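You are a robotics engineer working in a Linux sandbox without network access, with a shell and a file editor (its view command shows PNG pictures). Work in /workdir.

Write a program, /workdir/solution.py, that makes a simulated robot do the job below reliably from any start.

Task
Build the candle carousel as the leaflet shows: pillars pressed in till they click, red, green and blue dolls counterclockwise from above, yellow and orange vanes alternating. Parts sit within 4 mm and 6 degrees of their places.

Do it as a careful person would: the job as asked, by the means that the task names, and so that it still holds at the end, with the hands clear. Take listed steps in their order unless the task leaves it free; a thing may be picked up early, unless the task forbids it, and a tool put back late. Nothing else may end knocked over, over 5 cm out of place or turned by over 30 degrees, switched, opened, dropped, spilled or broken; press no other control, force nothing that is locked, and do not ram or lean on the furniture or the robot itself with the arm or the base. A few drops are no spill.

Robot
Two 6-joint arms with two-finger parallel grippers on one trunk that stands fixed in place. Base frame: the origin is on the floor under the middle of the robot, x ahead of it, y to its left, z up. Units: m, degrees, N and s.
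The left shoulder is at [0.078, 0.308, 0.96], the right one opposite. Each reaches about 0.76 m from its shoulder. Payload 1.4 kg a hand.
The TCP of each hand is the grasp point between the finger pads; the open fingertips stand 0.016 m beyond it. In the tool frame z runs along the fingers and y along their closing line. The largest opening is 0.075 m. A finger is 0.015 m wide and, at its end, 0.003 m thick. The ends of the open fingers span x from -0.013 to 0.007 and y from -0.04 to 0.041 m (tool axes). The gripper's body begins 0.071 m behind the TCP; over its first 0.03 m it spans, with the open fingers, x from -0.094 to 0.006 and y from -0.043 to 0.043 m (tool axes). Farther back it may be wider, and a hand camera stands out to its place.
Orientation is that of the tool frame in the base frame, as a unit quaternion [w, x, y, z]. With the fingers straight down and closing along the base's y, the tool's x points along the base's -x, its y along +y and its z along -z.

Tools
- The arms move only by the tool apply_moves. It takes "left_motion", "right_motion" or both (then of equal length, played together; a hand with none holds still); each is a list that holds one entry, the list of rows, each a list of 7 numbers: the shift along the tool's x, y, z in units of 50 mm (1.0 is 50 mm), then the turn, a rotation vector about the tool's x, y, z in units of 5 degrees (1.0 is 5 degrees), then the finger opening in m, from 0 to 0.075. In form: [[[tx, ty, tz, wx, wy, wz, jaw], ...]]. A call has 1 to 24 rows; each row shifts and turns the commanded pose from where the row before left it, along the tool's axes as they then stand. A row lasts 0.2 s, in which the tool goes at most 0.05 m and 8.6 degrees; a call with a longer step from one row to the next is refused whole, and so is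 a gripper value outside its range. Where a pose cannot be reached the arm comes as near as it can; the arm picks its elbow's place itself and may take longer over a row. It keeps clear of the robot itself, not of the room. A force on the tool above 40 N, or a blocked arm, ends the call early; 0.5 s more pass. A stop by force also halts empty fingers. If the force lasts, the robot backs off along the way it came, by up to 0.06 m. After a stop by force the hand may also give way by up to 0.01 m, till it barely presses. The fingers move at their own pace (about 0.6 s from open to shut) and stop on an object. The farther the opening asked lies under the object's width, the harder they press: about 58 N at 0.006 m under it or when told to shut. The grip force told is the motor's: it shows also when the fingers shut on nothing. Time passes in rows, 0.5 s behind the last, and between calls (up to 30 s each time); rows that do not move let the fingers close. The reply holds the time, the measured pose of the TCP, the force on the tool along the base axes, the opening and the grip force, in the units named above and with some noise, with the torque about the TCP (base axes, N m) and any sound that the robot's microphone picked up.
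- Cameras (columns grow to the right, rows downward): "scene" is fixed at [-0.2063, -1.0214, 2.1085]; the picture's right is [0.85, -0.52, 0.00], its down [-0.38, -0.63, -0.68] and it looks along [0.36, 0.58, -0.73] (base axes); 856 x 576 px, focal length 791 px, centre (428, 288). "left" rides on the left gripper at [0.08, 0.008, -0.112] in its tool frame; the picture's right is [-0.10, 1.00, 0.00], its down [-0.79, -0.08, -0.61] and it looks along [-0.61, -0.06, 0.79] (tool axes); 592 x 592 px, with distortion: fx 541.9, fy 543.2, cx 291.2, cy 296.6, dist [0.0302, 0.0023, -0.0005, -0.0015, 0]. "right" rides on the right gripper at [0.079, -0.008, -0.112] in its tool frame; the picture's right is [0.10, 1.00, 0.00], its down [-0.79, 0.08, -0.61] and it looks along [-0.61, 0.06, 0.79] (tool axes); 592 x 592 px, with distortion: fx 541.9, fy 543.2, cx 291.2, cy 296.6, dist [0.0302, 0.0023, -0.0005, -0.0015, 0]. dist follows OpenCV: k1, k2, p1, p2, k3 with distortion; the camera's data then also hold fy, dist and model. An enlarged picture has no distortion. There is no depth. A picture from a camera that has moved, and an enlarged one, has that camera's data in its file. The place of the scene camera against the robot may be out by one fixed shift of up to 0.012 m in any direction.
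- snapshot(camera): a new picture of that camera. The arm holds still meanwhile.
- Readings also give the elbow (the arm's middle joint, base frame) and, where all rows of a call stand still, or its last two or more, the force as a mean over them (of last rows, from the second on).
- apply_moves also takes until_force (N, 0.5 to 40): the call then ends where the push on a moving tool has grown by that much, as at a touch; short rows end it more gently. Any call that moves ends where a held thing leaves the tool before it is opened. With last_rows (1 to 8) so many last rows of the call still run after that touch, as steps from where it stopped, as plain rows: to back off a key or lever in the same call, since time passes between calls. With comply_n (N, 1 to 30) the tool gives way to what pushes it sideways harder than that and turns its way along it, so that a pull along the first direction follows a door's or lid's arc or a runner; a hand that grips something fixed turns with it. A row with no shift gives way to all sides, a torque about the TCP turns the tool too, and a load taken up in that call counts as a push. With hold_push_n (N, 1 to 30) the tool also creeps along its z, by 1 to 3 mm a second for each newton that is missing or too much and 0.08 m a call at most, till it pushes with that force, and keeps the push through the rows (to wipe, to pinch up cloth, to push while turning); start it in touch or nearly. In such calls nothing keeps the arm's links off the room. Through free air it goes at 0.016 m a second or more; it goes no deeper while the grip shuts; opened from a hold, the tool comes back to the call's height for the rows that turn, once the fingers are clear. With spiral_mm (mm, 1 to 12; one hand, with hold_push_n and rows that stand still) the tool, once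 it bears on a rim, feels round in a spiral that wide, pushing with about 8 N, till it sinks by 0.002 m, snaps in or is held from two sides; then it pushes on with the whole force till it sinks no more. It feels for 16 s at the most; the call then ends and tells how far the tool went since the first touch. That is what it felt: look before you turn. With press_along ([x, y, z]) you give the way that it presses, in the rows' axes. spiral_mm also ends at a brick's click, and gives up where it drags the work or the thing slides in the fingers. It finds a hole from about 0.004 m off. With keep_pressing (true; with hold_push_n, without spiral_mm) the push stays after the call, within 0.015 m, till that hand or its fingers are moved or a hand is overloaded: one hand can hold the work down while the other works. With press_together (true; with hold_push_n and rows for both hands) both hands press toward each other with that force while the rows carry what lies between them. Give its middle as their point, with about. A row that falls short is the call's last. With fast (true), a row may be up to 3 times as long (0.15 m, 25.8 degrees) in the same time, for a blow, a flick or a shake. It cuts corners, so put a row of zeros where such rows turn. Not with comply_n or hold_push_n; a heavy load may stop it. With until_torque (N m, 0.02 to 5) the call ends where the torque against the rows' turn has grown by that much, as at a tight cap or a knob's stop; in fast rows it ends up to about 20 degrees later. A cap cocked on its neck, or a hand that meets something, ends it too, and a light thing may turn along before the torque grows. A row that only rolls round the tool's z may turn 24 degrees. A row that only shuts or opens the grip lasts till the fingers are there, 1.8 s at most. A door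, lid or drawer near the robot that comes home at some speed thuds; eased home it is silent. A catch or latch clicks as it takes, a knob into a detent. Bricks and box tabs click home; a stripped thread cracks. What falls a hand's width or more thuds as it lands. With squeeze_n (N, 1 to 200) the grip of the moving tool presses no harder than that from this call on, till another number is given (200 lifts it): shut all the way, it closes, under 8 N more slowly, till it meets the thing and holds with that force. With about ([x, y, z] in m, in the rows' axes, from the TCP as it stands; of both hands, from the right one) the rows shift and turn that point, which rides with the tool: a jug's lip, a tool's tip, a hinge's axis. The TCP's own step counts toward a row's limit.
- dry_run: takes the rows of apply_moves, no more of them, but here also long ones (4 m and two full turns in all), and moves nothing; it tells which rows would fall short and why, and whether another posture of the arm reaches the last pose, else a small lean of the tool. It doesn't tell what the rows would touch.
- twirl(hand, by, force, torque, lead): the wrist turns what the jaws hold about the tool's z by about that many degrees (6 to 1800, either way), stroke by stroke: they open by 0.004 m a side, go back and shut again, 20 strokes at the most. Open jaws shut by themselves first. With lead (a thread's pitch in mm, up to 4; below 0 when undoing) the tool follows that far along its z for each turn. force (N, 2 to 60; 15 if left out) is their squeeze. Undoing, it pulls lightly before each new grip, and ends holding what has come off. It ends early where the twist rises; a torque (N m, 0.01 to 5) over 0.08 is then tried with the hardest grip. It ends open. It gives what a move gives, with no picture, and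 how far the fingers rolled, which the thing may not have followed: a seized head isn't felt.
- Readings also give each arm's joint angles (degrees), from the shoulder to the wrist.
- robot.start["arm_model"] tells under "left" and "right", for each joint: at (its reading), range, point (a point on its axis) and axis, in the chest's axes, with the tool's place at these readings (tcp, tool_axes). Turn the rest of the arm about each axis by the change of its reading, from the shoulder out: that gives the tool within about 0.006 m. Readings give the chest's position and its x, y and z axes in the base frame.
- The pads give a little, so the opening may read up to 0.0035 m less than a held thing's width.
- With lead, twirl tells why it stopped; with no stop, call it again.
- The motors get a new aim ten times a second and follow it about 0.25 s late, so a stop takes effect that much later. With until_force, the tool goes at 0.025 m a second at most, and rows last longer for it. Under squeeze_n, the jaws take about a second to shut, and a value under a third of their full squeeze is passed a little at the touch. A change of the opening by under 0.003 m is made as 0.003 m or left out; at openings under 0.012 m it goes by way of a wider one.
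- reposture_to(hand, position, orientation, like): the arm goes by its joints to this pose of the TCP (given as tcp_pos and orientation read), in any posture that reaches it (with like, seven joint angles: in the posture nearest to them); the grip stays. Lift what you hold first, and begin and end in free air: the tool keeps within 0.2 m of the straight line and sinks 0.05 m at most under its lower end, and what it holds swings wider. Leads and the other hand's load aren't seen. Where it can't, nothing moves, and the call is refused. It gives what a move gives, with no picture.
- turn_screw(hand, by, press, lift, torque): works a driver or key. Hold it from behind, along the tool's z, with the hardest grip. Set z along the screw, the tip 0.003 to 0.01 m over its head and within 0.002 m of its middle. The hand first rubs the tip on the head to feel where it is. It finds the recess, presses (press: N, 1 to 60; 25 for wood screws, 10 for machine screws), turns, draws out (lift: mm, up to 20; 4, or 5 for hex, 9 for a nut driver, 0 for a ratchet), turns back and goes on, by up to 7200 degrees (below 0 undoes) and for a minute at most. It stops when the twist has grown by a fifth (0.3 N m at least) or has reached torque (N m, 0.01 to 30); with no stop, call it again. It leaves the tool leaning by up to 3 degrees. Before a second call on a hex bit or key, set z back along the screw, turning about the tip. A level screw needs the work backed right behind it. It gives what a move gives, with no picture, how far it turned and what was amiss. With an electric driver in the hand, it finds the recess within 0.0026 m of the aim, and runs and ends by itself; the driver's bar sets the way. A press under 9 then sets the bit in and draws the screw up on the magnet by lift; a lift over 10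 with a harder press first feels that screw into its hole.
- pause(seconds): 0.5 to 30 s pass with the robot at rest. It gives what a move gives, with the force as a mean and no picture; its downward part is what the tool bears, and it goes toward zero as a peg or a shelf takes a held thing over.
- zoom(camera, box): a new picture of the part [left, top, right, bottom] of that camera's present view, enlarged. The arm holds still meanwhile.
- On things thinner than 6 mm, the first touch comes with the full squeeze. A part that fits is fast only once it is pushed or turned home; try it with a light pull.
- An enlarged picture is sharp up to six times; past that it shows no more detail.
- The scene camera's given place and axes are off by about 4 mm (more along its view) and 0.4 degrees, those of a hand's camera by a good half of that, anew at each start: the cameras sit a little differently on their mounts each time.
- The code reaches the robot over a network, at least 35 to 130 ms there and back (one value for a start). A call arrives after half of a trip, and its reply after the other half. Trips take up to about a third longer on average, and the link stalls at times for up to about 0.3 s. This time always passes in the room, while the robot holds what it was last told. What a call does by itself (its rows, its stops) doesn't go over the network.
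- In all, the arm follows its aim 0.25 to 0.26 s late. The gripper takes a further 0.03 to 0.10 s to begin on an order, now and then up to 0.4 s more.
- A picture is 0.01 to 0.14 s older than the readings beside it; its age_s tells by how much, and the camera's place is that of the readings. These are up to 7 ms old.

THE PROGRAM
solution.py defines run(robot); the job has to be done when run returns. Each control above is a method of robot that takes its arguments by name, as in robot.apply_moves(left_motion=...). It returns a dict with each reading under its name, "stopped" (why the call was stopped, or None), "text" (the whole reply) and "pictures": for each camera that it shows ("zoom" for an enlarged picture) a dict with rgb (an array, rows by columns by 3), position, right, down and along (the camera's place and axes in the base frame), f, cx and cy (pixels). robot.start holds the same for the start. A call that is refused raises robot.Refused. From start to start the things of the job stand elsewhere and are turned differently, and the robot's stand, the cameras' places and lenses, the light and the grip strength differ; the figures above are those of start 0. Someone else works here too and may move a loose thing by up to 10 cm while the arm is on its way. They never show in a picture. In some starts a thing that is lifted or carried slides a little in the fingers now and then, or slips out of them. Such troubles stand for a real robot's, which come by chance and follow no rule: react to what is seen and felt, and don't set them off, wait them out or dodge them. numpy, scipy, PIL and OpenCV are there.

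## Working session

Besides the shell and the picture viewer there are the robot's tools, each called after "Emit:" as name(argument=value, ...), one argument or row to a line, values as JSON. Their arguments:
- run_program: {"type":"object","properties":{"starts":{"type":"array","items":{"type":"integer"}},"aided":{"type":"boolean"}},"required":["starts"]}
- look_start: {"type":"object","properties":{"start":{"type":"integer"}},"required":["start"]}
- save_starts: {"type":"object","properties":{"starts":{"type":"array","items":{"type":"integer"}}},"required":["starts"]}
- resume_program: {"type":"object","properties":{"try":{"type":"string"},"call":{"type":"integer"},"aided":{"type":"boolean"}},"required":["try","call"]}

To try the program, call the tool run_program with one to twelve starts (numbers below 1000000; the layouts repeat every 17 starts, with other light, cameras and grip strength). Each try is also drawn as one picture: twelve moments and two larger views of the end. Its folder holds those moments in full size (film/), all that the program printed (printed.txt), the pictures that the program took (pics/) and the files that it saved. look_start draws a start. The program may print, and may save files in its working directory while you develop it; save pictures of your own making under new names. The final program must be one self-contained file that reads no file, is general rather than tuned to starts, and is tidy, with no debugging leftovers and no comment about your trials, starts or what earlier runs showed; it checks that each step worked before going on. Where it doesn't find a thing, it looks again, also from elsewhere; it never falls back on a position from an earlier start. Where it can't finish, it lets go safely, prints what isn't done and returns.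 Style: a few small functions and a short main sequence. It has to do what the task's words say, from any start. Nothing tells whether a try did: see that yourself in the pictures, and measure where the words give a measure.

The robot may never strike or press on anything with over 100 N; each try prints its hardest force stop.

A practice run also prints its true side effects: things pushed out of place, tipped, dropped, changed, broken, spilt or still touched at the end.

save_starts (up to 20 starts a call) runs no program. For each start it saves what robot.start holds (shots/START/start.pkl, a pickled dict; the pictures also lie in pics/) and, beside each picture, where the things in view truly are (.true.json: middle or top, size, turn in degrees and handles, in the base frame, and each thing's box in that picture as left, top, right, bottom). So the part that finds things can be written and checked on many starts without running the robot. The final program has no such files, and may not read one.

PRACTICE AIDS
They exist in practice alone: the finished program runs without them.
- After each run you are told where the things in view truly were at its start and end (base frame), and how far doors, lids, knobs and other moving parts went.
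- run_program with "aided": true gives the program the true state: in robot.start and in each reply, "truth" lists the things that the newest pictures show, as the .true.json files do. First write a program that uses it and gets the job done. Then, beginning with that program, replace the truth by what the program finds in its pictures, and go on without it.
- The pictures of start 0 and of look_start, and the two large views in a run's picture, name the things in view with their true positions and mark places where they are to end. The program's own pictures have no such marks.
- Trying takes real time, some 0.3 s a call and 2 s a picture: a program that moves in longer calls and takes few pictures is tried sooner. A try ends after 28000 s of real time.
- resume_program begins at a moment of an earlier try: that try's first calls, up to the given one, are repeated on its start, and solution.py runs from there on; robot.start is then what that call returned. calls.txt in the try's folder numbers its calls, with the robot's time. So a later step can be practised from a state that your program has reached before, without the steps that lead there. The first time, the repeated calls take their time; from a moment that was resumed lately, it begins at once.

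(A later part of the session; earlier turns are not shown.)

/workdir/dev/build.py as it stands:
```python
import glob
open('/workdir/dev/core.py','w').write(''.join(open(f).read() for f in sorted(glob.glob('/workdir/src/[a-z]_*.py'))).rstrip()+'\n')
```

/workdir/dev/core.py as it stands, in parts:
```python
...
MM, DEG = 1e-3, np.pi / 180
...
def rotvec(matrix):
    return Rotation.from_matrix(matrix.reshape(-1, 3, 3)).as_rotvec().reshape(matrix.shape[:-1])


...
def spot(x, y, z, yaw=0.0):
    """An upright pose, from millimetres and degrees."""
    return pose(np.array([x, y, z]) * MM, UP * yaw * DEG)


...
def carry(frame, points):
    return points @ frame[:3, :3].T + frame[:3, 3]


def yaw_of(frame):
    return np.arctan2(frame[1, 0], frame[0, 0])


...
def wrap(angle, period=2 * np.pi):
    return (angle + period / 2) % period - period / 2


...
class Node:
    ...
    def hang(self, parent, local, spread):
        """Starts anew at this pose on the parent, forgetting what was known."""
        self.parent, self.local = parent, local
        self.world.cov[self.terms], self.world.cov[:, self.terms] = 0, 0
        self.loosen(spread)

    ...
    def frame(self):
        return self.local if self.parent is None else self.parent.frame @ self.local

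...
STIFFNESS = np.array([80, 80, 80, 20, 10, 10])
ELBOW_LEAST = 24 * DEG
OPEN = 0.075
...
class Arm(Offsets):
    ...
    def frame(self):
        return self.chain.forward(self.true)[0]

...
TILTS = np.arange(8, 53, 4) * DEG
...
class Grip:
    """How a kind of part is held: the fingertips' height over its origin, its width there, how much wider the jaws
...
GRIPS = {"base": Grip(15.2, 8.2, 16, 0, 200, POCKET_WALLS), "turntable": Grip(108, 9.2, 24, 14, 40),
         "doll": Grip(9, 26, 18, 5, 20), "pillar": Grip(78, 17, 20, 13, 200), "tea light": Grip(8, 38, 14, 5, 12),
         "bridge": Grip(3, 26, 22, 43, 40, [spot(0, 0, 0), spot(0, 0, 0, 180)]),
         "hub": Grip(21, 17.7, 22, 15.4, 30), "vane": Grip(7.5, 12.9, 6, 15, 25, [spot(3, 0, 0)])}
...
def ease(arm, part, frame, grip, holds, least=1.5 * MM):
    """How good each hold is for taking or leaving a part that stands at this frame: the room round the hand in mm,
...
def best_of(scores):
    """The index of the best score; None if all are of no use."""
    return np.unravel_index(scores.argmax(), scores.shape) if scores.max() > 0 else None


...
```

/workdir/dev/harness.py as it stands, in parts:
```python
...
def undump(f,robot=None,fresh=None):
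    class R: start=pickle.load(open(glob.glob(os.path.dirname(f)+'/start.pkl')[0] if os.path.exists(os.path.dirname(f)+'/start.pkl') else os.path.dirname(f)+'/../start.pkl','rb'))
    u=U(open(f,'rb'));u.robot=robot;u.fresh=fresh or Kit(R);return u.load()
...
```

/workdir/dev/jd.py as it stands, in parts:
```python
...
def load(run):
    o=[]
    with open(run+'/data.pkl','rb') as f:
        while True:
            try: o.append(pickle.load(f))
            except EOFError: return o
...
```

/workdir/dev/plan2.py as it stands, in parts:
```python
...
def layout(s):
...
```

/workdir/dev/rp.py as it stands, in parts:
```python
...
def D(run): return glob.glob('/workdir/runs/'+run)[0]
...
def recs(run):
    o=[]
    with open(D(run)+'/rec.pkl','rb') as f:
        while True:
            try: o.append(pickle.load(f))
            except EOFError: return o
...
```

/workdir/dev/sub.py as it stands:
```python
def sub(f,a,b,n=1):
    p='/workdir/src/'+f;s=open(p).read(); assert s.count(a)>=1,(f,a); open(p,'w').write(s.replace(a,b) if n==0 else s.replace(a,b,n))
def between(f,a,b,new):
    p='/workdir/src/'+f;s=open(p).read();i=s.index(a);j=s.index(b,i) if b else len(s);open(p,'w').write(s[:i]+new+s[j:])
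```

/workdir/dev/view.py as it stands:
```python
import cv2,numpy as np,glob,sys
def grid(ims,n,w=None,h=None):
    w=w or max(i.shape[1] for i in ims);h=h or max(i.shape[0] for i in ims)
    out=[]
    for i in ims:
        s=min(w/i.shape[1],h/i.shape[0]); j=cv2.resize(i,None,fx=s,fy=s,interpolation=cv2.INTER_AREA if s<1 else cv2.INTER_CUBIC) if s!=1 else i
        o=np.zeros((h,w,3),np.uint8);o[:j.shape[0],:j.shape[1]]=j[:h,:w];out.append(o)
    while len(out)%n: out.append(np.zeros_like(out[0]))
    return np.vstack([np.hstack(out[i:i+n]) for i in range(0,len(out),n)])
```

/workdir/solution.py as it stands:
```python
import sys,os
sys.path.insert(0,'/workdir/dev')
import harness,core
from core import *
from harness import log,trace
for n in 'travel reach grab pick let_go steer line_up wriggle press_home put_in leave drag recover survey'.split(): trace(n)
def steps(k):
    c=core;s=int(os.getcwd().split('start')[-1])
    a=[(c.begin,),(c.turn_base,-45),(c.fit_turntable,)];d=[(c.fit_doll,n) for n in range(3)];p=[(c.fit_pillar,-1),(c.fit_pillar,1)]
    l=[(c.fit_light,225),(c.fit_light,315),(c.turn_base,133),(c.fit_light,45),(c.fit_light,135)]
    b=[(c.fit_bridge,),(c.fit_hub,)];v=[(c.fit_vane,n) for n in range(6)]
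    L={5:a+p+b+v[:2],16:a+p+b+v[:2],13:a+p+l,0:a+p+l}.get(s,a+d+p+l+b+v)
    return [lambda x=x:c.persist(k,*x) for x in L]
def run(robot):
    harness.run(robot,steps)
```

```bash
cd /workdir/dev; cat plan1.py plan2.py plan3.py; ls /workdir/shots | head -30; ls /workdir/runs
```

```text
from plan0 import *
for x in(.48,.51):
  k=scene(x,3,.04);print(x)
  def rot(r): k.base.local=spot(x*1e3,40,740,r)
  for p in(45,135):
    o=[]
    for d in range(75,331,15):
        rot(d-p);e=ease(k.right,k.lights[0],k.base.frame@spot(0,0,0,p)@spot(90,0,15));o.append('%d:%.0f'%(d,e[:,3:].max()))
    print(' pocket',p,*o)
  H=GRIPS['base'].holds
  for a in k.arms:
    for i in range(4):
        p=45+90*(i//2)+(90 if i%2 else -90);o=[]
        for d in range(45,346,15):
            rot(d-p);e=ease(a,k.base,k.base.frame,H[i]);o.append('%d:%.0f'%(d,e[1:4].max()) if e.max()>0 else '')
        print(' pinch',a.side,p%180,'+' if i%2 else '-',' '.join(o).strip())
  for a in k.arms:
    o=[]
    for r in range(-90,90,15):
        rot(r);o.append('%d:%.0f'%(r,ease(a,k.bridge,k.base.frame@spot(0,0,135.5)).max()))
    print(' bridge',a.side,*o)
  k=scene(x,2,.04);o=[]
  for d in range(0,360,20):
    rot(d);o.append('%d:%.0f'%(d,ease(k.left,k.pillars[0],k.base.frame@spot(74,0,20)).max()))
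  print(' pillar',*o)
from rp import *
def layout(s):
    class R: start=pickle.load(open(f'../shots/{s}/start.pkl','rb'))
    k=Kit(R);T=json.load(open(f'../shots/{s}/pics/000_scene.true.json'))['things']
    g=lambda n:[t for t in T if n in t['name']]
    P=lambda t,z=740:spot(t['centre'][0]*1e3,t['centre'][1]*1e3,z,t['yaw'])
    k.base.local=spot(485,40,740,133);k.base.found=True
    for n,t in(('bridge',k.bridge),('hub',k.hub)):
        if g(n): t.local=P(g(n)[0]);t.found=True
    if g('turntable'): k.holder.local=P(g('turntable')[0]);k.holder.found=True
    k.turntable.hang(k.base,spot(0,0,20),np.zeros(6));k.turntable.found=True
    for p,s in zip(k.pillars,(-1,1)): p.hang(k.base,spot(74*s,0,20),np.zeros(6));p.found=True
    k.right.parts_=0
    return k,T
if __name__=='__main__':
  for s in range(17):
    k,T=layout(s);a=k.left;G=GRIPS['bridge'];seat=spot(485,40,740+135.5,133)
    L=ease(a,k.bridge,seat,G,G.holds).max(0);o=[]
    for m in (0,15,30,45):
        g=Grip(3,26,49,43,40,[spot(0,0,0,y+d) for y in(0,180) for d in {-m,m}]);t=ease(a,k.bridge,k.bridge.frame,g,g.holds).max(0);o.append('%4.1f/%4.1f'%(np.minimum(t,L).max(),t.max()))
    need=0
    while need<200 and np.minimum(ease(a,k.bridge,shifted(k.bridge.frame,[-need*MM,0,0]),G,G.holds).max(0),L).max()<2: need+=10
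    print(s,(k.bridge.place[:2]*1e3).round(),round(yaw_of(k.bridge.frame)/DEG),'hub',(k.hub.place[:2]*1e3).round(),*o,'need',need)
  print(L,np.degrees(a.chain.limits))
from plan2 import *
k,T=layout(0);G=GRIPS['vane'];Z=np.zeros(6)
k.bridge.hang(k.base,spot(0,0,135.5),Z);k.hub.hang(k.turntable,spot(0,0,143),Z)
for bx,by in((485,40),(485,0),(520,0)):
  k.base.local=spot(bx,by,740,133);print(bx,by)
  for nb in(0,5):
    for i,v in enumerate(k.vanes): v.hang(k.hub,spot(0,0,0,60*i)@spot(26,0,16.4),Z);v.found=i<=nb
    for a in k.arms:
        o=[]
        for b in range(-110,111,10):
            k.hub.local=spot(0,0,143,b-133);v=k.vanes[0];e=ease(a,v,v.frame,G,G.holds)[0]
            if e.max()>0: o.append('%d:%.1f(%d-%d)'%(b,e.max(),*np.degrees(TILTS[e>0][[0,-1]])))
        print(' ',nb,a.side,*o)
for s in range(17):
    k,T=layout(s);V=[t for t in T if 'vane' in t['name']];o=[]
    V.sort(key=lambda t:-t['centre'][1])
    for v,t in zip(k.vanes,V): v.hang(None,spot(t['centre'][0]*1e3,t['centre'][1]*1e3,763.1,t['yaw'])@spot(-39.5,0,0),Z);v.found=True
    for v in k.vanes[:len(V)]:
        e=ease(k.right,v,v.frame,G,G.holds)[0];o.append('%.0f(%d-%d)'%(e.max(),*np.degrees(TILTS[e>0][[0,-1]])) if e.max()>0 else 'X')
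    print(s,V[0]['yaw'],*o)
0
1
10
11
12
13
14
15
16
2
3
4
5
6
7
8
9
002_start1
003_start16
004_start16
005_start13
006_start13
007_start13
008_start13
009_start0
009_start1
009_start10
009_start11
009_start12
009_start14
009_start15
009_start3
010_start1
010_start13
010_start20
010_start44
011_start0
011_start16
011_start2
011_start5
012_start0
012_start5
013_start0
013_start5
014_start0
014_start1
014_start13
014_start5
015_start0
015_start13
016_start13
017_start13
018_start0
018_start1
018_start13
018_start5
019_start0
019_start13
019_start16
019_start5
```

```bash
cd /workdir/dev; python3 - <<'E'
from sub import *
sub('d_arm.py','ELBOW_LEAST = 24 * DEG','ELBOW_LEAST = 36 * DEG')
E
python3 build.py
cat > plan5.py <<'E'
from plan2 import *
import core
core.TILTS=np.arange(8,73,4)*DEG
G=Grip(7,38,14,5,12)
k,T=layout(0);Z=np.zeros(6)
k.bridge.found=k.hub.found=k.holder.found=False
for i,d in enumerate(k.dolls): d.hang(k.turntable,spot(0,0,0,120*i)@spot(34,0,8.5),Z);d.found=True
for bx,by in((470,40),(485,0),(485,40),(520,40)):
  print(bx,by)
  for p in (45,135):
    for a in k.arms:
      o=[]
      for d in range(-90,91,15):
        k.base.local=spot(bx,by,740,d-p);k.turntable.local=spot(0,0,20,p-d+20)
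        e=ease(a,k.lights[0],k.base.frame@spot(0,0,0,p)@spot(90,0,15),G,G.holds)
        if e.max()>0:
            i,j=best_of(e);o.append('%d:%.1f(h%d t%d|%.1f)'%(d,e.max(),wrap(i*12+d,360),core.TILTS[j]/DEG,e[:,:12].max()))
      print('  pocket',p,a.side,*o)
E
time python3 plan5.py
```

```text
470 40
  pocket 45 left -90:7.0(h-66 t16|7.0) -75:5.7(h-39 t20|5.7) -45:1.8(h-81 t28|1.8) -30:2.1(h-66 t28|2.1) -15:2.9(h-51 t24|2.9) 0:3.3(h-36 t24|3.3) 15:3.5(h-21 t24|3.5) 30:3.5(h-6 t20|3.5) 45:7.0(h69 t8|7.0) 60:7.6(h-84 t36|7.6) 75:8.0(h-69 t36|8.0) 90:9.2(h-54 t36|9.2)
  pocket 45 right -90:7.7(h-66 t8|7.7) -75:7.9(h-51 t8|7.9) -60:6.0(h-36 t16|6.0) -45:4.9(h99 t64|2.1) -30:1.3(h90 t72|-1.0) 60:1.5(h12 t44|1.5) 75:1.9(h27 t40|1.9) 90:2.6(h-6 t48|2.6)
  pocket 135 left -90:3.6(h-54 t24|3.6) -75:3.5(h-39 t24|3.5) -60:3.2(h-24 t24|3.2) -45:3.1(h-9 t28|3.1) -30:1.7(h18 t44|1.7) 0:2.1(h-36 t20|2.1) 15:2.5(h-21 t20|2.5) 30:7.2(h6 t16|7.2) 45:9.1(h21 t12|9.1) 60:9.5(h36 t12|9.5) 75:9.0(h51 t8|9.0) 90:8.2(h66 t8|8.2)
  pocket 135 right -90:9.5(h54 t36|9.5) -75:8.6(h69 t36|8.6) -60:8.2(h84 t36|8.2) -45:6.4(h99 t40|6.4) -30:3.3(h66 t36|3.3) -15:2.8(h81 t44|2.8) 0:2.0(h96 t64|1.4)
485 0
  pocket 45 left -30:0.9(h-78 t40|0.9) 0:2.6(h-36 t28|2.6) 15:2.8(h-81 t44|2.8) 30:3.3(h-66 t36|3.3) 45:5.7(h-99 t40|5.7) 60:7.8(h-84 t36|7.8) 75:8.2(h-69 t36|8.2) 90:9.4(h-54 t36|9.4)
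  pocket 45 right -90:8.0(h-66 t8|8.0) -75:8.3(h-51 t8|8.3) -60:7.7(h-36 t12|7.7) -45:3.7(h87 t68|2.3) -30:1.3(h90 t72|-1.0) 45:0.7(h-15 t48|0.7) 60:1.6(h12 t44|1.6) 75:2.4(h39 t28|2.4) 90:2.9(h-6 t40|2.9)
  pocket 135 left -90:3.0(h6 t44|3.0) -75:2.6(h-39 t28|2.6) -60:1.8(h-12 t36|1.8) -45:1.5(h3 t40|1.5) 30:1.1(h-90 t72|-1.0) 45:3.5(h-99 t59|2.5) 60:7.7(h36 t12|7.7) 75:8.3(h51 t8|8.3) 90:8.0(h66 t8|8.0)
  pocket 135 right -90:9.3(h54 t36|9.3) -75:8.4(h69 t36|8.4) -60:7.9(h84 t36|7.9) -45:5.9(h99 t40|5.9) -30:3.3(h66 t36|3.3) -15:2.7(h81 t44|2.7) 0:1.4(h72 t40|1.4)
485 40
  pocket 45 left -90:5.8(h-54 t20|5.8) -45:0.9(h-93 t44|0.9) -30:1.5(h-78 t36|1.5) -15:2.3(h-51 t28|2.3) 0:3.1(h-36 t28|3.1) 15:3.3(h-21 t24|3.3) 30:3.2(h-66 t36|3.2) 45:5.9(h-99 t36|5.9) 60:7.6(h-84 t36|7.6) 75:8.0(h-69 t36|8.0) 90:9.1(h-54 t36|9.1)
  pocket 45 right -90:7.7(h54 t64|7.6) -75:7.2(h-51 t12|7.2) -60:5.9(h84 t64|3.6) -45:4.7(h99 t64|1.9) -30:1.3(h90 t72|-1.0) 60:1.5(h12 t44|1.5) 75:1.9(h27 t40|1.9) 90:2.6(h-6 t52|2.6)
  pocket 135 left -90:3.5(h-54 t24|3.5) -75:3.3(h-39 t24|3.3) -60:3.0(h-24 t28|3.0) -45:2.8(h-9 t28|2.8) -30:1.6(h18 t44|1.6) 15:2.1(h-21 t20|2.1) 30:2.5(h-6 t20|2.5) 45:7.8(h21 t12|7.8) 60:9.0(h36 t12|9.0) 75:9.0(h51 t8|9.0) 90:8.2(h66 t8|8.2)
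  pocket 135 right -90:9.4(h54 t36|9.4) -75:8.6(h69 t36|8.6) -60:8.1(h84 t36|8.1) -45:5.5(h99 t48|5.5) -30:3.3(h66 t40|3.3) -15:2.7(h81 t48|2.7) 0:1.8(h96 t72|1.3)
520 40
  pocket 45 left -90:1.1(h30 t72|-1.0) 0:0.7(h-84 t59|-1.0) 15:2.4(h-81 t56|2.4) 30:3.1(h-66 t40|3.1) 45:3.8(h-87 t48|3.8) 60:7.3(h-84 t36|7.3) 75:7.9(h-69 t36|7.9) 90:9.1(h-54 t36|9.1)
  pocket 45 right -90:7.6(h54 t64|7.1) -75:6.7(h69 t64|6.2) -60:5.9(h84 t64|3.1) -45:3.7(h87 t68|1.2) -30:1.2(h90 t72|-1.0) 75:1.5(h27 t40|1.5) 90:2.4(h-6 t59|2.3)
  pocket 135 left -90:3.1(h6 t44|3.1) -75:2.5(h-39 t28|2.5) -60:1.8(h-12 t36|1.8) -45:1.6(h3 t40|1.6) 45:3.2(h-87 t68|2.0) 60:5.4(h-84 t64|2.5) 75:7.8(h51 t12|7.8) 90:8.1(h66 t8|8.1)
  pocket 135 right -90:9.4(h54 t36|9.4) -75:8.5(h69 t36|8.5) -60:7.3(h84 t40|7.3) -45:4.1(h87 t52|4.1) -30:3.1(h66 t48|3.1) -15:2.3(h81 t64|1.2) 0:0.6(h84 t64|-1.0)
real	0m53.733s
user	0m53.345s
sys	0m0.356s
```

```bash
cd /workdir/dev; cat > plan6.py <<'E'
from plan2 import *
import core
G=Grip(7,38,14,5,12)
k,T=layout(0);Z=np.zeros(6)
k.bridge.found=k.hub.found=k.holder.found=False
for i,d in enumerate(k.dolls): d.hang(k.turntable,spot(0,0,0,120*i)@spot(34,0,8.5),Z);d.found=True
def sc(a,part,F,G):
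    e=ease(a,part,F,G,G.holds)
    if e.max()<=0: return '   --    '
    i,j=best_of(e);return '%4.1f/%2d/%4d'%(e.max(),round(core.TILTS[j]/DEG),round(wrap(yaw_of(F@G.sites[i])/DEG,360)))
print('         L45 | R315 | L135 R135 | R225 | pillar far L R | near L R | bridge L')
for bx,by in((475,0),(475,20),(475,40),(490,0),(490,20),(490,40),(505,20)):
  for yaw in(-10,0,10):
    k.base.local=B=spot(bx,by,740,yaw);k.turntable.local=spot(0,0,20,20);l=k.lights[0];P=lambda p:B@spot(0,0,0,p)@spot(90,0,15)
    o=[sc(a,l,P(p),G) for a,p in((k.left,45),(k.right,315),(k.left,135),(k.right,135),(k.right,225))]
    o+=['|']+[sc(a,p,p.frame,GRIPS['pillar']) for p in k.pillars[::-1] for a in k.arms]
    o+=['|',sc(k.left,k.bridge,B@spot(0,0,135.5),GRIPS['bridge'])]
    print(bx,by,yaw,*o)
E
time python3 plan6.py
```

```text
         L45 | R315 | L135 R135 | R225 | pillar far L R | near L R | bridge L
475 0 -10  3.7/44/ -97  7.5/36/  89  9.2/44/ -55  7.9/12/ 101  9.9/40/  47 |  9.8/32/ -22  9.9/36/  50 11.2/16/ -34 11.3/12/  50 | 10.2/24/ -10
475 0 0  6.1/36/ -99  6.4/36/  99  9.6/44/ -45  8.5/12/ 111  9.6/44/  45 |  9.6/32/ -12  9.6/32/  12 11.2/ 8/ -60 11.2/ 8/  60 |  9.7/28/   0
475 0 10  7.2/36/ -89  4.2/44/  97  9.9/40/ -47  8.6/ 8/ 121  9.2/44/  55 |  9.9/32/ -50  9.7/32/  22 11.3/12/ -50 11.2/16/  34 |  9.1/28/  10
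475 20 -10  3.7/44/ -97  7.6/36/  89  9.0/44/ -55  5.9/16/ 101  9.9/40/  47 | 10.2/32/ -22  9.9/36/  50 11.2/16/ -34 11.2/16/  50 | 10.5/24/ -10
475 20 0  6.2/36/ -99  6.3/40/  99  9.5/44/ -45  7.6/12/ 111  9.7/44/  45 | 10.1/32/ -12  9.3/40/  60 11.2/ 8/ -60 11.2/12/  60 | 10.0/24/   0
475 20 10  7.1/36/ -89  4.1/44/  97  9.8/40/ -47  8.1/12/ 121  9.3/44/  55 | 10.1/28/ -14  8.9/32/  22 11.4/ 8/ -50 11.2/16/  34 |  9.5/24/  10
475 40 -10  3.7/44/ -97  7.6/36/  89  8.9/44/ -55  4.7/20/  89 10.0/40/  47 | 10.4/32/ -22  9.8/40/  50 11.2/16/ -34 11.1/16/  50 | 10.7/20/ -10
475 40 0  6.2/36/ -99  6.1/40/  99  9.5/44/ -45  5.3/16/  99  9.7/44/  45 | 10.4/28/ -24  9.2/40/  60 11.2/ 8/ -60 11.1/16/  60 | 10.3/20/   0
475 40 10  7.1/ 8/  79  4.0/44/  97  9.7/40/ -47  7.2/12/ 121  9.4/44/  55 | 10.4/28/ -14  8.4/44/  70 11.4/ 8/ -50 11.2/16/  34 |  9.8/20/  10
490 0 -10  3.4/32/ -61  7.4/36/  89  9.1/44/ -55  6.0/16/ 101  9.9/40/  47 |  8.9/32/ -22  9.7/36/  50 11.2/16/ -34 11.2/16/  50 | 10.2/28/ -10
490 0 0  5.4/48/ -99  5.4/48/  99  9.6/44/ -45  7.8/12/ 111  9.6/44/  45 |  9.1/40/ -60  9.1/40/  60 11.1/12/ -60 11.1/12/  60 |  9.6/28/   0
490 0 10  7.1/36/ -89  3.4/32/  61  9.9/40/ -47  8.2/12/ 121  9.1/44/  55 |  9.7/36/ -50  8.9/32/  22 11.2/16/ -50 11.2/16/  34 |  8.9/32/  10
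490 20 -10  3.4/32/ -61  7.4/36/  89  9.0/44/ -55  4.8/20/  89  9.9/40/  47 |  9.7/32/ -22  9.7/40/  50 11.2/16/ -34 11.1/16/  50 | 10.3/24/ -10
490 20 0  5.5/40/ -99  5.1/52/  99  9.5/44/ -45  5.7/16/ 111  9.6/44/  45 |  9.6/32/ -12  9.0/44/  60 11.1/ 8/ -60 11.1/20/  36 |  9.9/28/   0
490 20 10  7.0/36/ -89  3.4/36/  61  9.8/40/ -47  7.5/12/ 121  9.2/44/  55 |  9.8/36/ -50  8.2/48/  70 11.3/12/ -50 11.2/16/  34 |  9.3/28/  10
490 40 -10  3.3/32/ -61  7.4/40/  89  8.9/44/ -55  2.1/40/ -19  9.9/40/  47 | 10.2/32/ -22  9.6/40/  50 11.2/16/ -34 11.1/20/  50 | 10.6/24/ -10
490 40 0  5.7/36/ -99  4.9/44/  87  9.4/44/ -45  4.4/20/  99  9.7/44/  45 | 10.1/32/ -12  8.9/44/  60 11.1/16/ -24 11.0/20/  36 | 10.2/24/   0
490 40 10  6.9/36/ -89  3.4/36/  61  9.7/44/ -35  5.9/52/ -23  9.3/44/  55 | 10.0/28/ -14  8.1/48/  70 11.3/ 8/ -50 11.2/16/  34 |  9.6/24/  10
505 20 -10  3.3/36/ -61  7.0/40/  89  9.0/44/ -55  2.3/40/ -19  9.9/40/  47 |  8.8/32/ -22  9.4/44/  50 11.2/16/ -34 11.0/20/  50 | 10.3/28/ -10
505 20 0  4.1/44/ -87  4.6/44/  87  9.5/44/ -45  4.5/20/  99  9.6/44/  45 |  8.9/40/ -60  8.7/44/  60 11.1/16/ -24 11.1/20/  36 |  9.7/28/   0
505 20 10  6.7/36/ -89  3.3/40/  61  9.8/40/ -47  6.1/52/ -23  9.2/44/  55 |  9.5/40/ -50  7.8/52/  70 11.2/12/ -50 11.2/16/  34 |  9.1/32/  10
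real	0m33.609s
user	0m33.460s
sys	0m0.136s
```

```bash
cd /workdir/dev; python3 -c "
from rp import *
import re
for n,name,k,r in recs('019_start0'):
    if (826<=n<=838 or 314<=n<=322) and name!='snapshot':
        L=r['text'].split('\n');h='left' if 'left_motion' in k else 'right'
        print(n,r['time'],h,[ (len(b[0])) if 'motion' in a else (a,b) for a,b in k.items()],r[h+'_tcp_pos'],r[h+'_finger_gap'],r[h+'_grip_force'],[l[:200] for l in L if not re.match('(left|right|chest|time|stops)',l)])
"; cat /workdir/runs/019_start0/printed.txt | tail -5; ls /workdir/runs/019_start0 | head -30; grep -l "left the\|leaves\|slipped" /workdir/runs/*/log.txt
```

```text
315 461.6 right [2, ('squeeze_n', 12)] [0.5446, -0.3396, 0.7651] 0.0399 0.1 []
316 462.6 right [2] [0.5446, -0.3395, 0.7651] 0.037 14.2 []
317 464.3 right [6] [0.5418, -0.339, 0.7676] 0.037 14.2 []
318 466.5 right [8] [0.5424, -0.3389, 0.7855] 0.037 14.7 []
320 473.0 right [24] [0.4832, -0.0479, 0.8071] 0.037 14.1 []
322 474.6 left [2] [0.263, 0.3555, 1.0158] 0.0432 0.2 []
827 1207.0 right [8] [0.6332, -0.1322, 0.7644] 0.0518 0.2 []
829 1208.2 right [2, ('squeeze_n', 12)] [0.6333, -0.1315, 0.7653] 0.0399 0.1 []
830 1209.2 right [2] [0.6331, -0.131, 0.7654] 0.037 14.6 []
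831 1211.0 right [6] [0.6321, -0.1317, 0.7668] 0.037 14.4 []
832 1213.2 right [8] [0.6295, -0.1325, 0.7815] 0.037 14.3 []
834 1215.0 left [2] [0.2783, 0.3606, 1.0239] 0.0485 0.0 []
835 1219.7 right [20] [0.2638, -0.3625, 1.0115] 0.037 8.0 []
836 1223.2 right [18] [0.4362, -0.239, 0.8972] 0.0069 0.1 ['heard: thud, thud', 'stopped in row 8 (right hand): the held thing left the tool; the commanded pose is now the measured one']
837 1224.2 left [2] [0.2786, 0.3606, 1.024] 0.0545 0.0 []
838 1225.2 right [2] [0.4387, -0.2392, 0.8965] 0.0129 0.1 []
FAILED step 9 not found: tea light
calls.txt
ck_01.pkl
ck_02.pkl
ck_03.pkl
ck_04.pkl
ck_05.pkl
ck_06.pkl
ck_07.pkl
ck_08.pkl
ck_09.pkl
data.pkl
end.pkl
film
film.png
log.txt
ov
pics
printed.txt
rec.pkl
solution.py
st
start.pkl
/workdir/runs/019_start0/log.txt
/workdir/runs/019_start13/log.txt
```

```bash
cd /workdir/runs; f=$(ls */pics/*zoom*.json | tail -1); echo $f; cat $f; echo; d=$(dirname $f); ls $d | tail -12; grep -n "zoom" $d/../solution.py | head -5; grep -n zoom $d/../calls.txt | tail -2; cat $(ls $d/*left.json | tail -1); grep -l reposture */calls.txt; grep -l spiral */calls.txt
```

```text
012_start5/pics/030_zoom.json
{"position": [-0.267, -0.8611, 2.2026], "right": [0.7547, -0.6561, 0.0], "down": [-0.5056, -0.5816, -0.6373], "along": [0.4181, 0.4809, -0.7706], "f": 1823.1, "cx": 308.2, "cy": 318.0, "age_s": 0.028}
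071_left.json
071_left.png
074_left.json
074_left.png
076_left.json
076_left.png
078_left.json
078_left.png
081_left.json
081_left.png
085_left.json
085_left.png
10:        a.jaw=j;travel(a,tool_pose([.42,-.3,.9],h*DEG+90*DEG*(h<0)-90*DEG*(h>0),10*DEG));r.zoom(camera='scene',box=[360,150,600,400])
21:21 33.2 s zoom
24:24 39.4 s zoom
{"position": [0.3856, 0.1127, 0.9963], "right": [0.5899, 0.8069, 0.029], "down": [0.4384, -0.3501, 0.8278], "along": [0.678, -0.4756, -0.5604], "f": 541.9, "cx": 291.2, "cy": 296.6, "fy": 543.2, "dist": [0.0302, 0.0023, -0.0005, -0.0015, 0], "model": "radial", "age_s": 0.039}017_start13/calls.txt
```

```bash
cd /workdir/runs; cat 012_start5/pics/000_scene.json; echo; python3 -c "
import cv2;print(cv2.imread('012_start5/pics/030_zoom.png').shape)"; grep -n "zoom" */solution.py | grep -v scene | head -5; for f in */pics/*zoom*.json; do python3 -c "
import json,sys,cv2;p=json.load(open('$f'));
if p['position'][2]<1.5: print('$f',p,cv2.imread('$f'[:-4]+'png').shape)"; done 2>/dev/null | head -3; cat 017_start13/solution.py | head -40; cat 017_start13/printed.txt | cut -c1-300 | head -40
```

```text
{"position": [-0.267, -0.8611, 2.2026], "right": [0.7547, -0.6561, 0.0], "down": [-0.5056, -0.5816, -0.6373], "along": [0.4181, 0.4809, -0.7706], "f": 791.3, "cx": 428.0, "cy": 288.0, "age_s": 0.054}
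(576, 856, 3)
003_start16/solution.py:10:        print(r['text'],r['pictures']['zoom']['rgb'].shape)
003_start16/solution.py:15:        print(r['text'],{k:(v.shape if k=='rgb' else v) for k,v in r['pictures']['zoom'].items()})
004_start16/solution.py:29:    t=time.time();r=robot.zoom(camera='left',box=[200,150,400,350]);print(time.time()-t,r['text']); print({k:v for k,v in r['pictures']['zoom'].items() if k!='rgb'})
008_start13/solution.py:14:        O.to(tool([.40,-.07*s,.97],80*s,52),n=1);O.snap(name);O.zoom([196,196,396,396],name)
008_start13/solution.py:16:            A.to(frame(rot([-.9*s,0,0])@tool([0,0,0],0,30)[:3,:3],[.42,.05*s+low*.78*s,.98+low*.62]),n=1);O.snap(name);O.zoom([196,196,396,396],name)
004_start16/pics/062_zoom.json {'position': [0.3598, 0.1974, 0.9712], 'right': [0.0967, 0.9953, -0.0012], 'down': [0.7938, -0.0763, 0.6034], 'along': [0.6005, -0.0592, -0.7974], 'f': 1605.2, 'cx': 269.6, 'cy': 433.0, 'age_s': 0.041} (592, 592, 3)
008_start13/pics/025_zoom.json {'position': [0.3928, -0.1991, 0.9776], 'right': [-0.9893, 0.0784, -0.1229], 'down': [-0.1231, 0.0031, 0.9924], 'along': [0.0782, 0.9969, 0.0066], 'f': 1605.2, 'cx': 281.4, 'cy': 297.6, 'age_s': 0.094} (592, 592, 3)
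008_start13/pics/056_zoom.json {'position': [0.3928, -0.2022, 0.9762], 'right': [-0.9896, 0.091, -0.1111], 'down': [-0.1111, 0.0045, 0.9937], 'along': [0.091, 0.9959, 0.0057], 'f': 1605.2, 'cx': 281.4, 'cy': 297.6, 'age_s': 0.1} (592, 592, 3)
import sys
sys.path.insert(0,'/workdir/dev')
import harness,core,pickle
from core import *
from harness import log
def exp(kit):
    out=[];a=kit.right;a.jaw=.03;r=a.robot
    a.glide(lookout(a,*a.place[:2]),step=.03)
    travel(a,tool_pose([.49,0.02,.95],42*DEG,36*DEG));q0=a.q.copy()
    log(r.dry_run(right_motion=[[[0,0,0,0,0,0,.03]]]))
    log(r.dry_run(right_motion=[[[0,0,8,0,0,0,.03]]]))
    def absolute(q):
        F=a.chain.forward(q)[0];x,y,z,w=Rotation.from_matrix(F[:3,:3]).as_quat()
        t=harness.S.t;rep=r.reposture_to(hand='right',position=F[:3,3].tolist(),orientation=[w,x,y,z]);a.read(rep);a.aim=q;a.commanded=F;return rep['time']-t
    def probe(tag):
        o=[]
        for s in(1,-1):
            a.send([q0-s*4*DEG*np.array([.4,1,1,1,1,1])*[1,.8,-.8,1,1,1]]*2+[q0]*3);o.append((a.q-q0)/DEG)
        log(tag,(np.mean(o,0)*100).round(),((o[1]-o[0])*50).round())
    m=np.array([0,0,0,1,1,0.])*DEG
    probe('first');probe('again')
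    for tag,rows in(('zero',[0]*12),('crawlup',list(np.linspace(0,1,9)[1:])+[0]),('crawldown',[1]+list(np.linspace(1,0,9)[1:])),('jump',[1,0]),('dith',[3,-3,2,-2,1,-1,0])):
        for k in range(10): a.send([q0+m*x for x in rows])
        probe(tag)
    for k in range(8):
        a.send([q0-3*m]*2);t=absolute(q0+m);log('abs %.1f'%t,((a.q-q0)/DEG*100).round())
    probe('end')
def run(robot):
    harness.run(robot,lambda kit:[lambda:exp(kit)])
ok t=160
```

```bash
cd /workdir/runs; cat 017_start13/log.txt | cut -c1-420; cat 004_start16/printed.txt | tail -30 | cut -c1-250 | grep -v "^left\|^right\|^chest"
```

```text
   1    3.0       J [  0 -52   4 -29  10 -11] [-1 -1 -1 -1  0  1] None
   3    9.5       J [  4 -85 152 -85  14 -22] [ 1  1 -1 -1 -1 -1] None
   4    9.5 {'stopped': None, 'text': 'every row is in reach', 'every row is in reach': '', 'pictures': {}}
   5    9.5 {'stopped': None, 'text': 'right hand would fall short: row 1 (row 1: the arm is stretched; short by 0.24 m and 0.0 degrees; no clear posture reaches the last pose from here)', 'right hand would fall short': 'row 1 (row 1: the arm is stretched; short by 0.24 m and 0.0 degrees; no clear posture reaches the last pose from here)', 'pictures': {}}
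   7   12.8 first [ -3.  -0. 113. -34.   1. -15.] [  30.   74. -149.  136.  130.   75.]
   9   15.9 again [ -1.  25.  -8.   4.   4. -10.] [  35.   98. -101.   95.  145.   80.]
  21   48.9 zero [-26.   6.  41. -25. -20. -20.] [  18.   96. -130.  115.  109.   80.]
  33   76.1 crawlup [-10.  15.  65.  17. -23.  15.] [ 26. 116. -67.  90. 125.  85.]
  45  103.0 crawldown [ -0.  36. -12.   0.   5.  -0.] [  20.  101. -151.  143.  115.   80.]
  57  116.0 jump [  9.  52. -88.  70.  10.  10.] [  31.  103. -131.  127.  110.   80.]
  69  141.1 dith [ -10.   53. -109.   92.   15.  -15.] [  19.   96. -169.  150.  115.   75.]
  71  142.9 abs 0.8 [  14.  152. -121.   18.  -51.   50.]
  73  144.8 abs 0.8 [ 11. 143. -29. -81. -60.  50.]
  75  146.6 abs 0.8 [ 11. 143. -31. -23. -60.  50.]
  77  148.4 abs 0.8 [  7. 140. -29. -69. -69.  50.]
  79  150.2 abs 0.8 [ 12. 138. -31. -40. -61.  50.]
  81  151.9 abs 0.8 [ 11. 134. -25. -67. -70.  50.]
  83  153.9 abs 0.8 [ 12. 135. -30. -52. -50.  50.]
  85  155.7 abs 0.8 [ 10. 133. -29. -20. -60.  50.]
  87  158.8 end [16. 12. 12. 10. 30. 10.] [  38.   90. -113.  127.  129.   90.]
  88  159.9 CHECKPOINT 1 real 187 cpu 1 pics 0
25.3 real 0.79 cmd [530.  56. 860.] err [-92.4 137.1  -2.7] [0.11 0.92 0.46] [14.1, 41.2, 0.0, 76.6, 63.0, 89.8, 14.5] [4.8, -1.6, 0.5] []
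26.1 real 0.77 cmd [530.  55. 860.] err [-92.4 138.2  -2.7] [0.11 0.92 0.46] [14.1, 41.2, 0.0, 76.6, 63.0, 89.8, 14.5] [5.8, -1.5, 0.0] []
26.8 real 0.73 cmd [530.  54. 860.] err [-92.8 138.6  -2.8] [0.11 0.92 0.23] [14.2, 41.2, 0.0, 76.7, 63.0, 89.8, 14.5] [3.3, -0.8, 0.4] []
27.6 real 1.43 cmd [530.  53. 860.] err [-93.  139.2  -2.8] [0.11 1.03 0.23] [14.3, 41.2, 0.0, 76.7, 63.0, 89.8, 14.5] [0.5, 0.3, -0.4] []
28.4 real 0.82 cmd [530.  52. 860.] err [-93.3 139.9  -2.5] [0.11 1.03 0.23] [14.3, 41.2, 0.0, 76.7, 63.0, 89.8, 14.5] [0.7, 1.0, -0.5] []
29.1 real 0.91 cmd [530.  51. 860.] err [-93.4 140.5  -2.5] [0.11 1.03 0.23] [14.4, 41.2, 0.0, 76.7, 63.1, 89.8, 14.5] [-0.8, 0.3, -0.4] []
29.9 real 0.89 cmd [530.  50. 860.] err [-93.2 141.4  -2.7] [0.11 1.03 0.11] [14.4, 41.2, 0.0, 76.7, 63.1, 89.8, 14.6] [-1.8, 1.1, -0.5] []
30.6 real 0.76 cmd [530.  50. 861.] err [-93.2 141.4  -3.6] [0.11 1.03 0.11] [14.4, 41.2, 0.0, 76.7, 63.1, 89.8, 14.6] [-0.8, 1.0, -1.4] []
31.4 real 0.77 cmd [530.  50. 862.] err [-93.2 141.4  -4.6] [0.11 1.03 0.11] [14.4, 41.2, 0.0, 76.6, 63.1, 89.8, 14.6] [-1.1, 1.2, -1.1] []
32.2 real 0.95 cmd [530.  50. 863.] err [-93.3 141.2  -5.5] [0.11 1.03 0.11] [14.4, 41.2, 0.0, 76.6, 63.1, 89.8, 14.6] [-2.7, 1.7, -1.6] []
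32.9 real 1.58 cmd [530.  50. 864.] err [-93.4 141.2  -6.3] [0.11 1.03 0.11] [14.4, 41.2, 0.0, 76.6, 63.2, 89.8, 14.6] [-3.0, 1.3, -1.8] []
33.7 real 0.84 cmd [530.  50. 865.] err [-93.4 141.3  -7.2] [0.11 1.03 0.23] [14.4, 41.2, 0.0, 76.6, 63.2, 89.8, 14.6] [-1.5, 1.7, -2.2] []
34.5 real 0.87 cmd [530.  50. 866.] err [-93.7 141.1  -7.9] [0.11 1.03 0.11] [14.5, 41.2, 0.0, 76.6, 63.2, 89.8, 14.6] [-4.6, 2.1, -1.8] []
35.2 real 0.82 cmd [530.  50. 867.] err [-93.6 141.1  -8.8] [0.11 1.03 0.11] [14.4, 41.2, 0.0, 76.6, 63.3, 89.8, 14.6] [-2.9, 1.7, -1.5] []
36.0 real 0.84 cmd [530.  50. 868.] err [-92.5 140.6  -9. ] [0.11 0.92 0.11] [14.5, 41.2, 0.0, 76.4, 63.3, 89.8, 14.6] [-4.9, 1.9, -2.6] []
36.7 real 0.81 cmd [530.  50. 867.] err [-92.3 140.6  -8. ] [0.11 0.8  0.11] [14.5, 41.2, 0.0, 76.4, 63.3, 89.8, 14.6] [-2.4, 2.2, -2.5] []
37.5 real 0.81 cmd [530.  50. 866.] err [-92.1 140.5  -7. ] [0.   0.8  0.11] [14.5, 41.2, 0.0, 76.3, 63.2, 89.8, 14.6] [-2.7, 1.8, -2.1] []
38.2 real 1.67 cmd [530.  50. 865.] err [-92.  140.4  -6. ] [0.   0.69 0.11] [14.5, 41.2, 0.0, 76.3, 63.2, 89.9, 14.6] [-1.7, 1.5, -2.2] []
39.0 real 1.10 cmd [530.  50. 864.] err [-91.9 140.4  -5. ] [0.   0.69 0.11] [14.5, 41.2, 0.0, 76.3, 63.2, 89.9, 14.6] [0.2, -0.3, -0.5] []
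39.8 real 1.05 cmd [530.  50. 863.] err [-91.8 140.4  -4. ] [0.   0.69 0.23] [14.5, 41.2, 0.0, 76.3, 63.1, 89.9, 14.7] [1.1, 1.3, -1.1] []
40.5 real 0.86 cmd [530.  50. 862.] err [-91.7 140.5  -3.1] [0.   0.57 0.23] [14.5, 41.2, 0.0, 76.3, 63.1, 89.9, 14.6] [-1.2, 0.7, -0.7] []
41.3 real 0.82 cmd [530.  50. 861.] err [-91.5 140.2  -2.1] [0.   0.57 0.11] [14.5, 41.2, 0.0, 76.3, 63.1, 89.9, 14.7] [0.9, 0.5, -0.5] []
42.1 real 0.85 cmd [530.  50. 860.] err [-91.5 140.3  -1.2] [0.   0.57 0.23] [14.5, 41.2, 0.0, 76.3, 63.0, 89.9, 14.6] [-0.2, 0.9, -0.9] []
1.4552404880523682 taken ['stopped', 'text', 'taken', 'pictures']
{'position': array([0.3598, 0.1974, 0.9712]), 'right': array([ 0.0967,  0.9953, -0.0012]), 'down': array([ 0.7938, -0.0763,  0.6034]), 'along': array([ 0.6005, -0.0592, -0.7974]), 'f': 541.9, 'cx': 291.2, 'cy': 296.6, 'fy': 543.2, 'dist': array([ 0.0
1.1558356285095215 2.96 times; it has an f, cx and cy of its own
{'position': array([0.3598, 0.1974, 0.9712]), 'right': array([ 0.0967,  0.9953, -0.0012]), 'down': array([ 0.7938, -0.0763,  0.6034]), 'along': array([ 0.6005, -0.0592, -0.7974]), 'f': 1605.2, 'cx': 269.6, 'cy': 433.0, 'age_s': 0.041}
1.1869661808013916 taken
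{'stopped': None, 'text': 'left hand would fall short: row 1 (row 1: joint 4 at its end (1 is at the shoulder); short by 0.32 m and 0.0 degrees; no clear posture reaches the last pose from here)', 'left hand would fall short': 'row 1 (row 1: joint 4 
{'stopped': None, 'text': 'time: 43.9\nleft_tcp_pos: [0.4386, 0.1903, 0.8588]\nleft_orientation: [-0.005, -0.002, 1.0, 0.0]\nleft_force: [-0.9, 0.2, 0.4]\nleft_mean force: [-0.45, 0.65, 0.08]\nleft_torque: [-0.04, 0.08, -0.05]\nleft_finger_gap: 0.075
```

```bash
cd /workdir/dev; python3 brief.py 019_start5 | cut -c1-900; python3 brief.py 018 | grep -i "ck3@" | cut -c1-400; python3 -c "
from rp import *
R=recs('019_start5')
for n,name,k,r in R:
    if n in (157,531,534) :
        for t in r.get('truth',[]): print(n,t['name'],t['centre'],t.get('size'),t.get('yaw'))
for n in (141,400,531):
  try:
    import glob
    f=sorted(glob.glob(D('019_start5')+'/st/*.pkl'),key=lambda f:abs(int(f[-8:-4])-n))[0];k=undump(f);print(f[-8:],'tt',k.turntable.local[:3,3]*1e3,rotvec(k.turntable.local[:3,:3])/DEG,'top',carry(k.turntable.local,UP*.144)*1e3,[carry(p.local,UP*.1163)*1e3 for p in k.pillars])
  except Exception as e: print(e)
"
```

```text
== 019_start5
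 ck1@15 23s: NOTE tints [0. -102. -145. -102. 119. 111.]
 ck2@32 29s: STE togo [-78.2 -7.7 0.] 45.2 gap 8.3 togo [-5.2 0.2 0.] 0.9
 ck3@68 55s: l turntable gap 9.2 h5 [-0.8 0. 6.5] [-0.8 -0. 1.] sits [-0.1 -0.3 0.7] [1. 0. -0.]
 ck4@102 53s: l pillar gap 16.9 h5 [-0.1 -0.2 7.8] [-0.1 -0.2 1.4] p12F @97 SOUND ['heard: snap'] p20T sits [-0. -0.2 0.4] [0.7 -0.3 0.]
 ck5@158 85s: r pillar gap 17.1 h10 [-0.3 -0.4 12.2] h1 [-0.2 -0.1 12.2] h1 [0.3 1.3 7.7] [0.3 1.3 1.1] p12F @153 SOUND ['heard: snap'] p20T @154 STOPPED stopped in row 2 (right hand): the force on the tool passed its limit at 40 N (the readings  sits [-0.2 0.1 -0.7] [0.9 1.5 -0.]
 ck6@532 553s: l bridge gap 0.0 @180 TROUBLE the fingers missed the bridge l bridge gap 24.8 h13 [-0.9 -0.4 26.1] h1 [-2.9 -0.8 26.2] h8 [-0.3 -0.2 26.] h1 [-0.9 -0.3 26.] h1 [-0.7 -0.2 26.1] h6 [-1. 0. 26.1] h3 [-0.7 0.1 26.1] h7 [1.7 -0.6 26.2] h6 [0.5 -0.4 26.1] h2 [1.1 -0.8 26.5] h4 [1.2 2. 26.] h16 [-0.9 0.9 26.1] @365 TROUBLE the bridge did not go in h5 [-0.1 0.2 26.2] h3 [-0.9 -0.4 26.6] h1 [0. -0.4 26.2] h4 [-0.3 -0.9 26.] h5 [-1.1 0.3 26.2] h11 [1.1 -1. 26.2] h8 [1.3 -1.1 26.2] h10 [-0.9 -0.4 26.2] h12 [-1.8 0.1 26.3] h10 [-0.3 -0.1 19.1] [0.7 0.5 -1.5] sits [0.4 0.7 -1.4] [-0.1 0.1 -0.1]
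  File "/workdir/dev/harness.py", line 101, in run
    step();checkpoint(kit,k+1)
    ~~~~^^
  File "solution.py", line 13, in <lambda>
    return [lambda x=x:c.persist(k,*x) for x in L]
                       ~~~~~~~~~^^^^^^
  File "/workdir/dev/core.py", line 1413, in persist
    return step(kit, *details)
  File "/workdir/dev/core.py", line 1370, in fit_hub
    arm = install(kit, [kit.hub], Seat(kit.turntable, spot(0, 0, SHAFT_TOP)))
  File "/workdir/dev/core.py", line 1302, in install
    arm, part = fetch(kit, parts, seat)
                ~~~~~^^^^^^^^^^^^^^^^^^
  File "/workdir/dev/core.py", line 1297, in fetch
    pick(*grasp)
    ~~~~^^^^^^^^
  File "/workdir/dev/harness.py", line 82, in w
    try: r=fn(*a,**k)
           ~~^^^^^^^^
  File "/workdir/dev/core.py", line 1097, in pick
    reach(arm, part, grip, hold)
    ~~~~~^^^^^^^^^^^^^^^^^^^^^^^
  File "/workdir/dev/harness.py", line 82, in w
    try: r=fn(*a,**k)
           ~~^^^^^^^^
  File "/workdir/dev/core.py", line 1068, in reach
    travel(arm, part.frame @ hold @ BACK @ spot(0, 0, -15))
    ~~~~~~^^^^^^^^^^^^^^^^^^^^^^^^^^^^^^^^^^^^^^^^^^^^^^^^^
  File "/workdir/dev/harness.py", line 82, in w
    try: r=fn(*a,**k)
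           ~~^^^^^^^^
  File "/workdir/dev/core.py", line 807, in travel
    if not arm.follow(rows[:-1] + [(rows[-1] + ([arm.true] + rows)[-2]) / 2, rows[-1]]):
           ~~~~~~~~~~^^^^^^^^^^^^^^^^^^^^^^^^^^^^^^^^^^^^^^^^^^^^^^^^^^^^^^^^^^^^^^^^^^
  File "/workdir/dev/core.py", line 682, in follow
    if not self.send([start + 0.3 * lead() + 0.7 * lead(steps[0]), *aims, *ending]):
           ~~~~~~~~~^^^^^^^^^^^^^^^^^^^^^^^^^^^^^^^^^^^^^^^^^^^^^^^^^^^^^^^^^^^^^^^
  File "/workdir/dev/core.py", line 663, in send
    reply = self.robot.apply_moves(**{self.side + "_motion": [[row for _, _, row in rows[k:k + 24]]]}, **options)
  File "/workdir/dev/harness.py", line 22, in call
    r=getattr(s.r,n)(**k);S.calls+=1;S.t=r.get('time',S.t);S.last=r
           ~~~~~~~~~~~~^^
Refused: row 1 steps farther than a row can; nothing moved

 end@552: l hub gap 0.0 @549 TROUBLE the fingers missed the hub l hub Traceback (most recent call last):
 ck3@76 61s: l turntable gap 9.2 h8 [-1.3 -0.4 7.4] [-1.2 -0.4 1.4] sits [0.1 -0.4 0.8] [0.5 0.2 0.]
 ck3@115 109s: l turntable gap 9.2 h14 [1.6 0.6 14.1] h13 [-0.6 -0.4 9.6] [-0.3 -0.3 0.8] sits [0.3 -0.2 0.6] [0.5 0. 0.]
 ck3@84 72s: l turntable gap 9.2 h13 [-0.4 -0.1 6.] [-0.4 -0.2 0.7] sits [0. -0.4 0.7] [0.5 -0. 0.]
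157 carousel base [0.493, 0.042, 0.75] [0.233, 0.233, 0.02] -45.0
157 doll turntable [0.493, 0.042, 0.833] [0.108, 0.108, 0.173] -129.0
157 red carousel doll [0.488, 0.215, 0.773] [0.026, 0.026, 0.066] -108.0
157 green carousel doll [0.502, 0.317, 0.773] [0.026, 0.026, 0.066] -114.0
157 carousel bridge [0.587, 0.274, 0.747] [0.18, 0.026, 0.015] -84.0
157 rotor hub [0.675, 0.436, 0.762] [0.075, 0.075, 0.044] -121.0
157 yellow vane [0.436, -0.124, 0.766] [0.096, 0.038, 0.039] 6.0
157 orange vane [0.44, -0.174, 0.766] [0.096, 0.038, 0.039] 6.0
157 yellow vane [0.455, -0.323, 0.766] [0.096, 0.038, 0.039] 6.0
157 orange vane [0.445, -0.224, 0.766] [0.096, 0.038, 0.039] 6.0
157 yellow vane [0.46, -0.373, 0.766] [0.096, 0.038, 0.039] 6.0
157 orange vane [0.45, -0.273, 0.766] [0.096, 0.038, 0.039] 6.0
157 tea light [0.638, -0.166, 0.748] [0.038, 0.038, 0.016] -88.0
157 tea light [0.547, -0.125, 0.748] [0.038, 0.038, 0.016] -116.0
157 tea light [0.598, -0.273, 0.748] [0.038, 0.038, 0.016] -120.0
157 tea light [0.609, -0.358, 0.748] [0.038, 0.038, 0.016] -73.0
531 carousel base [0.493, 0.042, 0.75] [0.233, 0.233, 0.02] -45.0
531 doll turntable [0.493, 0.042, 0.833] [0.108, 0.108, 0.173] -129.0
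531 red carousel doll [0.488, 0.215, 0.773] [0.026, 0.026, 0.066] -108.0
531 green carousel doll [0.502, 0.317, 0.773] [0.026, 0.026, 0.066] -114.0
531 carousel bridge [0.493, 0.042, 0.883] [0.18, 0.026, 0.015] -45.0
531 rotor hub [0.675, 0.436, 0.762] [0.075, 0.075, 0.044] -121.0
531 yellow vane [0.436, -0.124, 0.766] [0.096, 0.038, 0.039] 6.0
531 orange vane [0.44, -0.174, 0.766] [0.096, 0.038, 0.039] 6.0
531 yellow vane [0.455, -0.323, 0.766] [0.096, 0.038, 0.039] 6.0
531 orange vane [0.445, -0.224, 0.766] [0.096, 0.038, 0.039] 6.0
531 yellow vane [0.46, -0.373, 0.766] [0.096, 0.038, 0.039] 6.0
531 orange vane [0.45, -0.273, 0.766] [0.096, 0.038, 0.039] 6.0
531 tea light [0.638, -0.166, 0.748] [0.038, 0.038, 0.016] -88.0
531 tea light [0.547, -0.125, 0.748] [0.038, 0.038, 0.016] -116.0
531 tea light [0.598, -0.273, 0.748] [0.038, 0.038, 0.016] -120.0
531 tea light [0.609, -0.358, 0.748] [0.038, 0.038, 0.016] -73.0
534 carousel base [0.493, 0.042, 0.75] [0.233, 0.233, 0.02] -45.0
534 doll turntable [0.493, 0.042, 0.833] [0.108, 0.108, 0.173] -129.0
534 red carousel doll [0.488, 0.215, 0.773] [0.026, 0.026, 0.066] -108.0
534 green carousel doll [0.502, 0.317, 0.773] [0.026, 0.026, 0.066] -114.0
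534 carousel bridge [0.493, 0.042, 0.883] [0.18, 0.026, 0.015] -45.0
534 rotor hub [0.675, 0.436, 0.762] [0.075, 0.075, 0.044] -121.0
534 yellow vane [0.436, -0.124, 0.766] [0.096, 0.038, 0.039] 6.0
534 orange vane [0.44, -0.174, 0.766] [0.096, 0.038, 0.039] 6.0
534 yellow vane [0.455, -0.323, 0.766] [0.096, 0.038, 0.039] 6.0
534 orange vane [0.445, -0.224, 0.766] [0.096, 0.038, 0.039] 6.0
534 yellow vane [0.46, -0.373, 0.766] [0.096, 0.038, 0.039] 6.0
534 orange vane [0.45, -0.273, 0.766] [0.096, 0.038, 0.039] 6.0
534 tea light [0.638, -0.166, 0.748] [0.038, 0.038, 0.016] -88.0
534 tea light [0.547, -0.125, 0.748] [0.038, 0.038, 0.016] -116.0
534 tea light [0.598, -0.273, 0.748] [0.038, 0.038, 0.016] -120.0
534 tea light [0.609, -0.358, 0.748] [0.038, 0.038, 0.016] -73.0
0141.pkl tt [ 0.1  0.1 20.4] [   0.1   -0.  -113.8] top [ -0.    0.1 164.4] [array([-18.8,  -0.1, -11.9]), array([-75.6,   0. , 136.7])]
0401.pkl tt [ 0.1  0.1 20.4] [   0.     0.  -113.8] top [  0.    0.  164.4] [array([ 74. ,  -1. , 135.3]), array([-74.8,   0.1, 136.1])]
0531.pkl tt [ 0.1  0.1 20.4] [   0.1    0.  -113.8] top [ -0.    0.  164.4] [array([ 74. ,  -1. , 135.3]), array([-74.8,   0.1, 136.1])]
```

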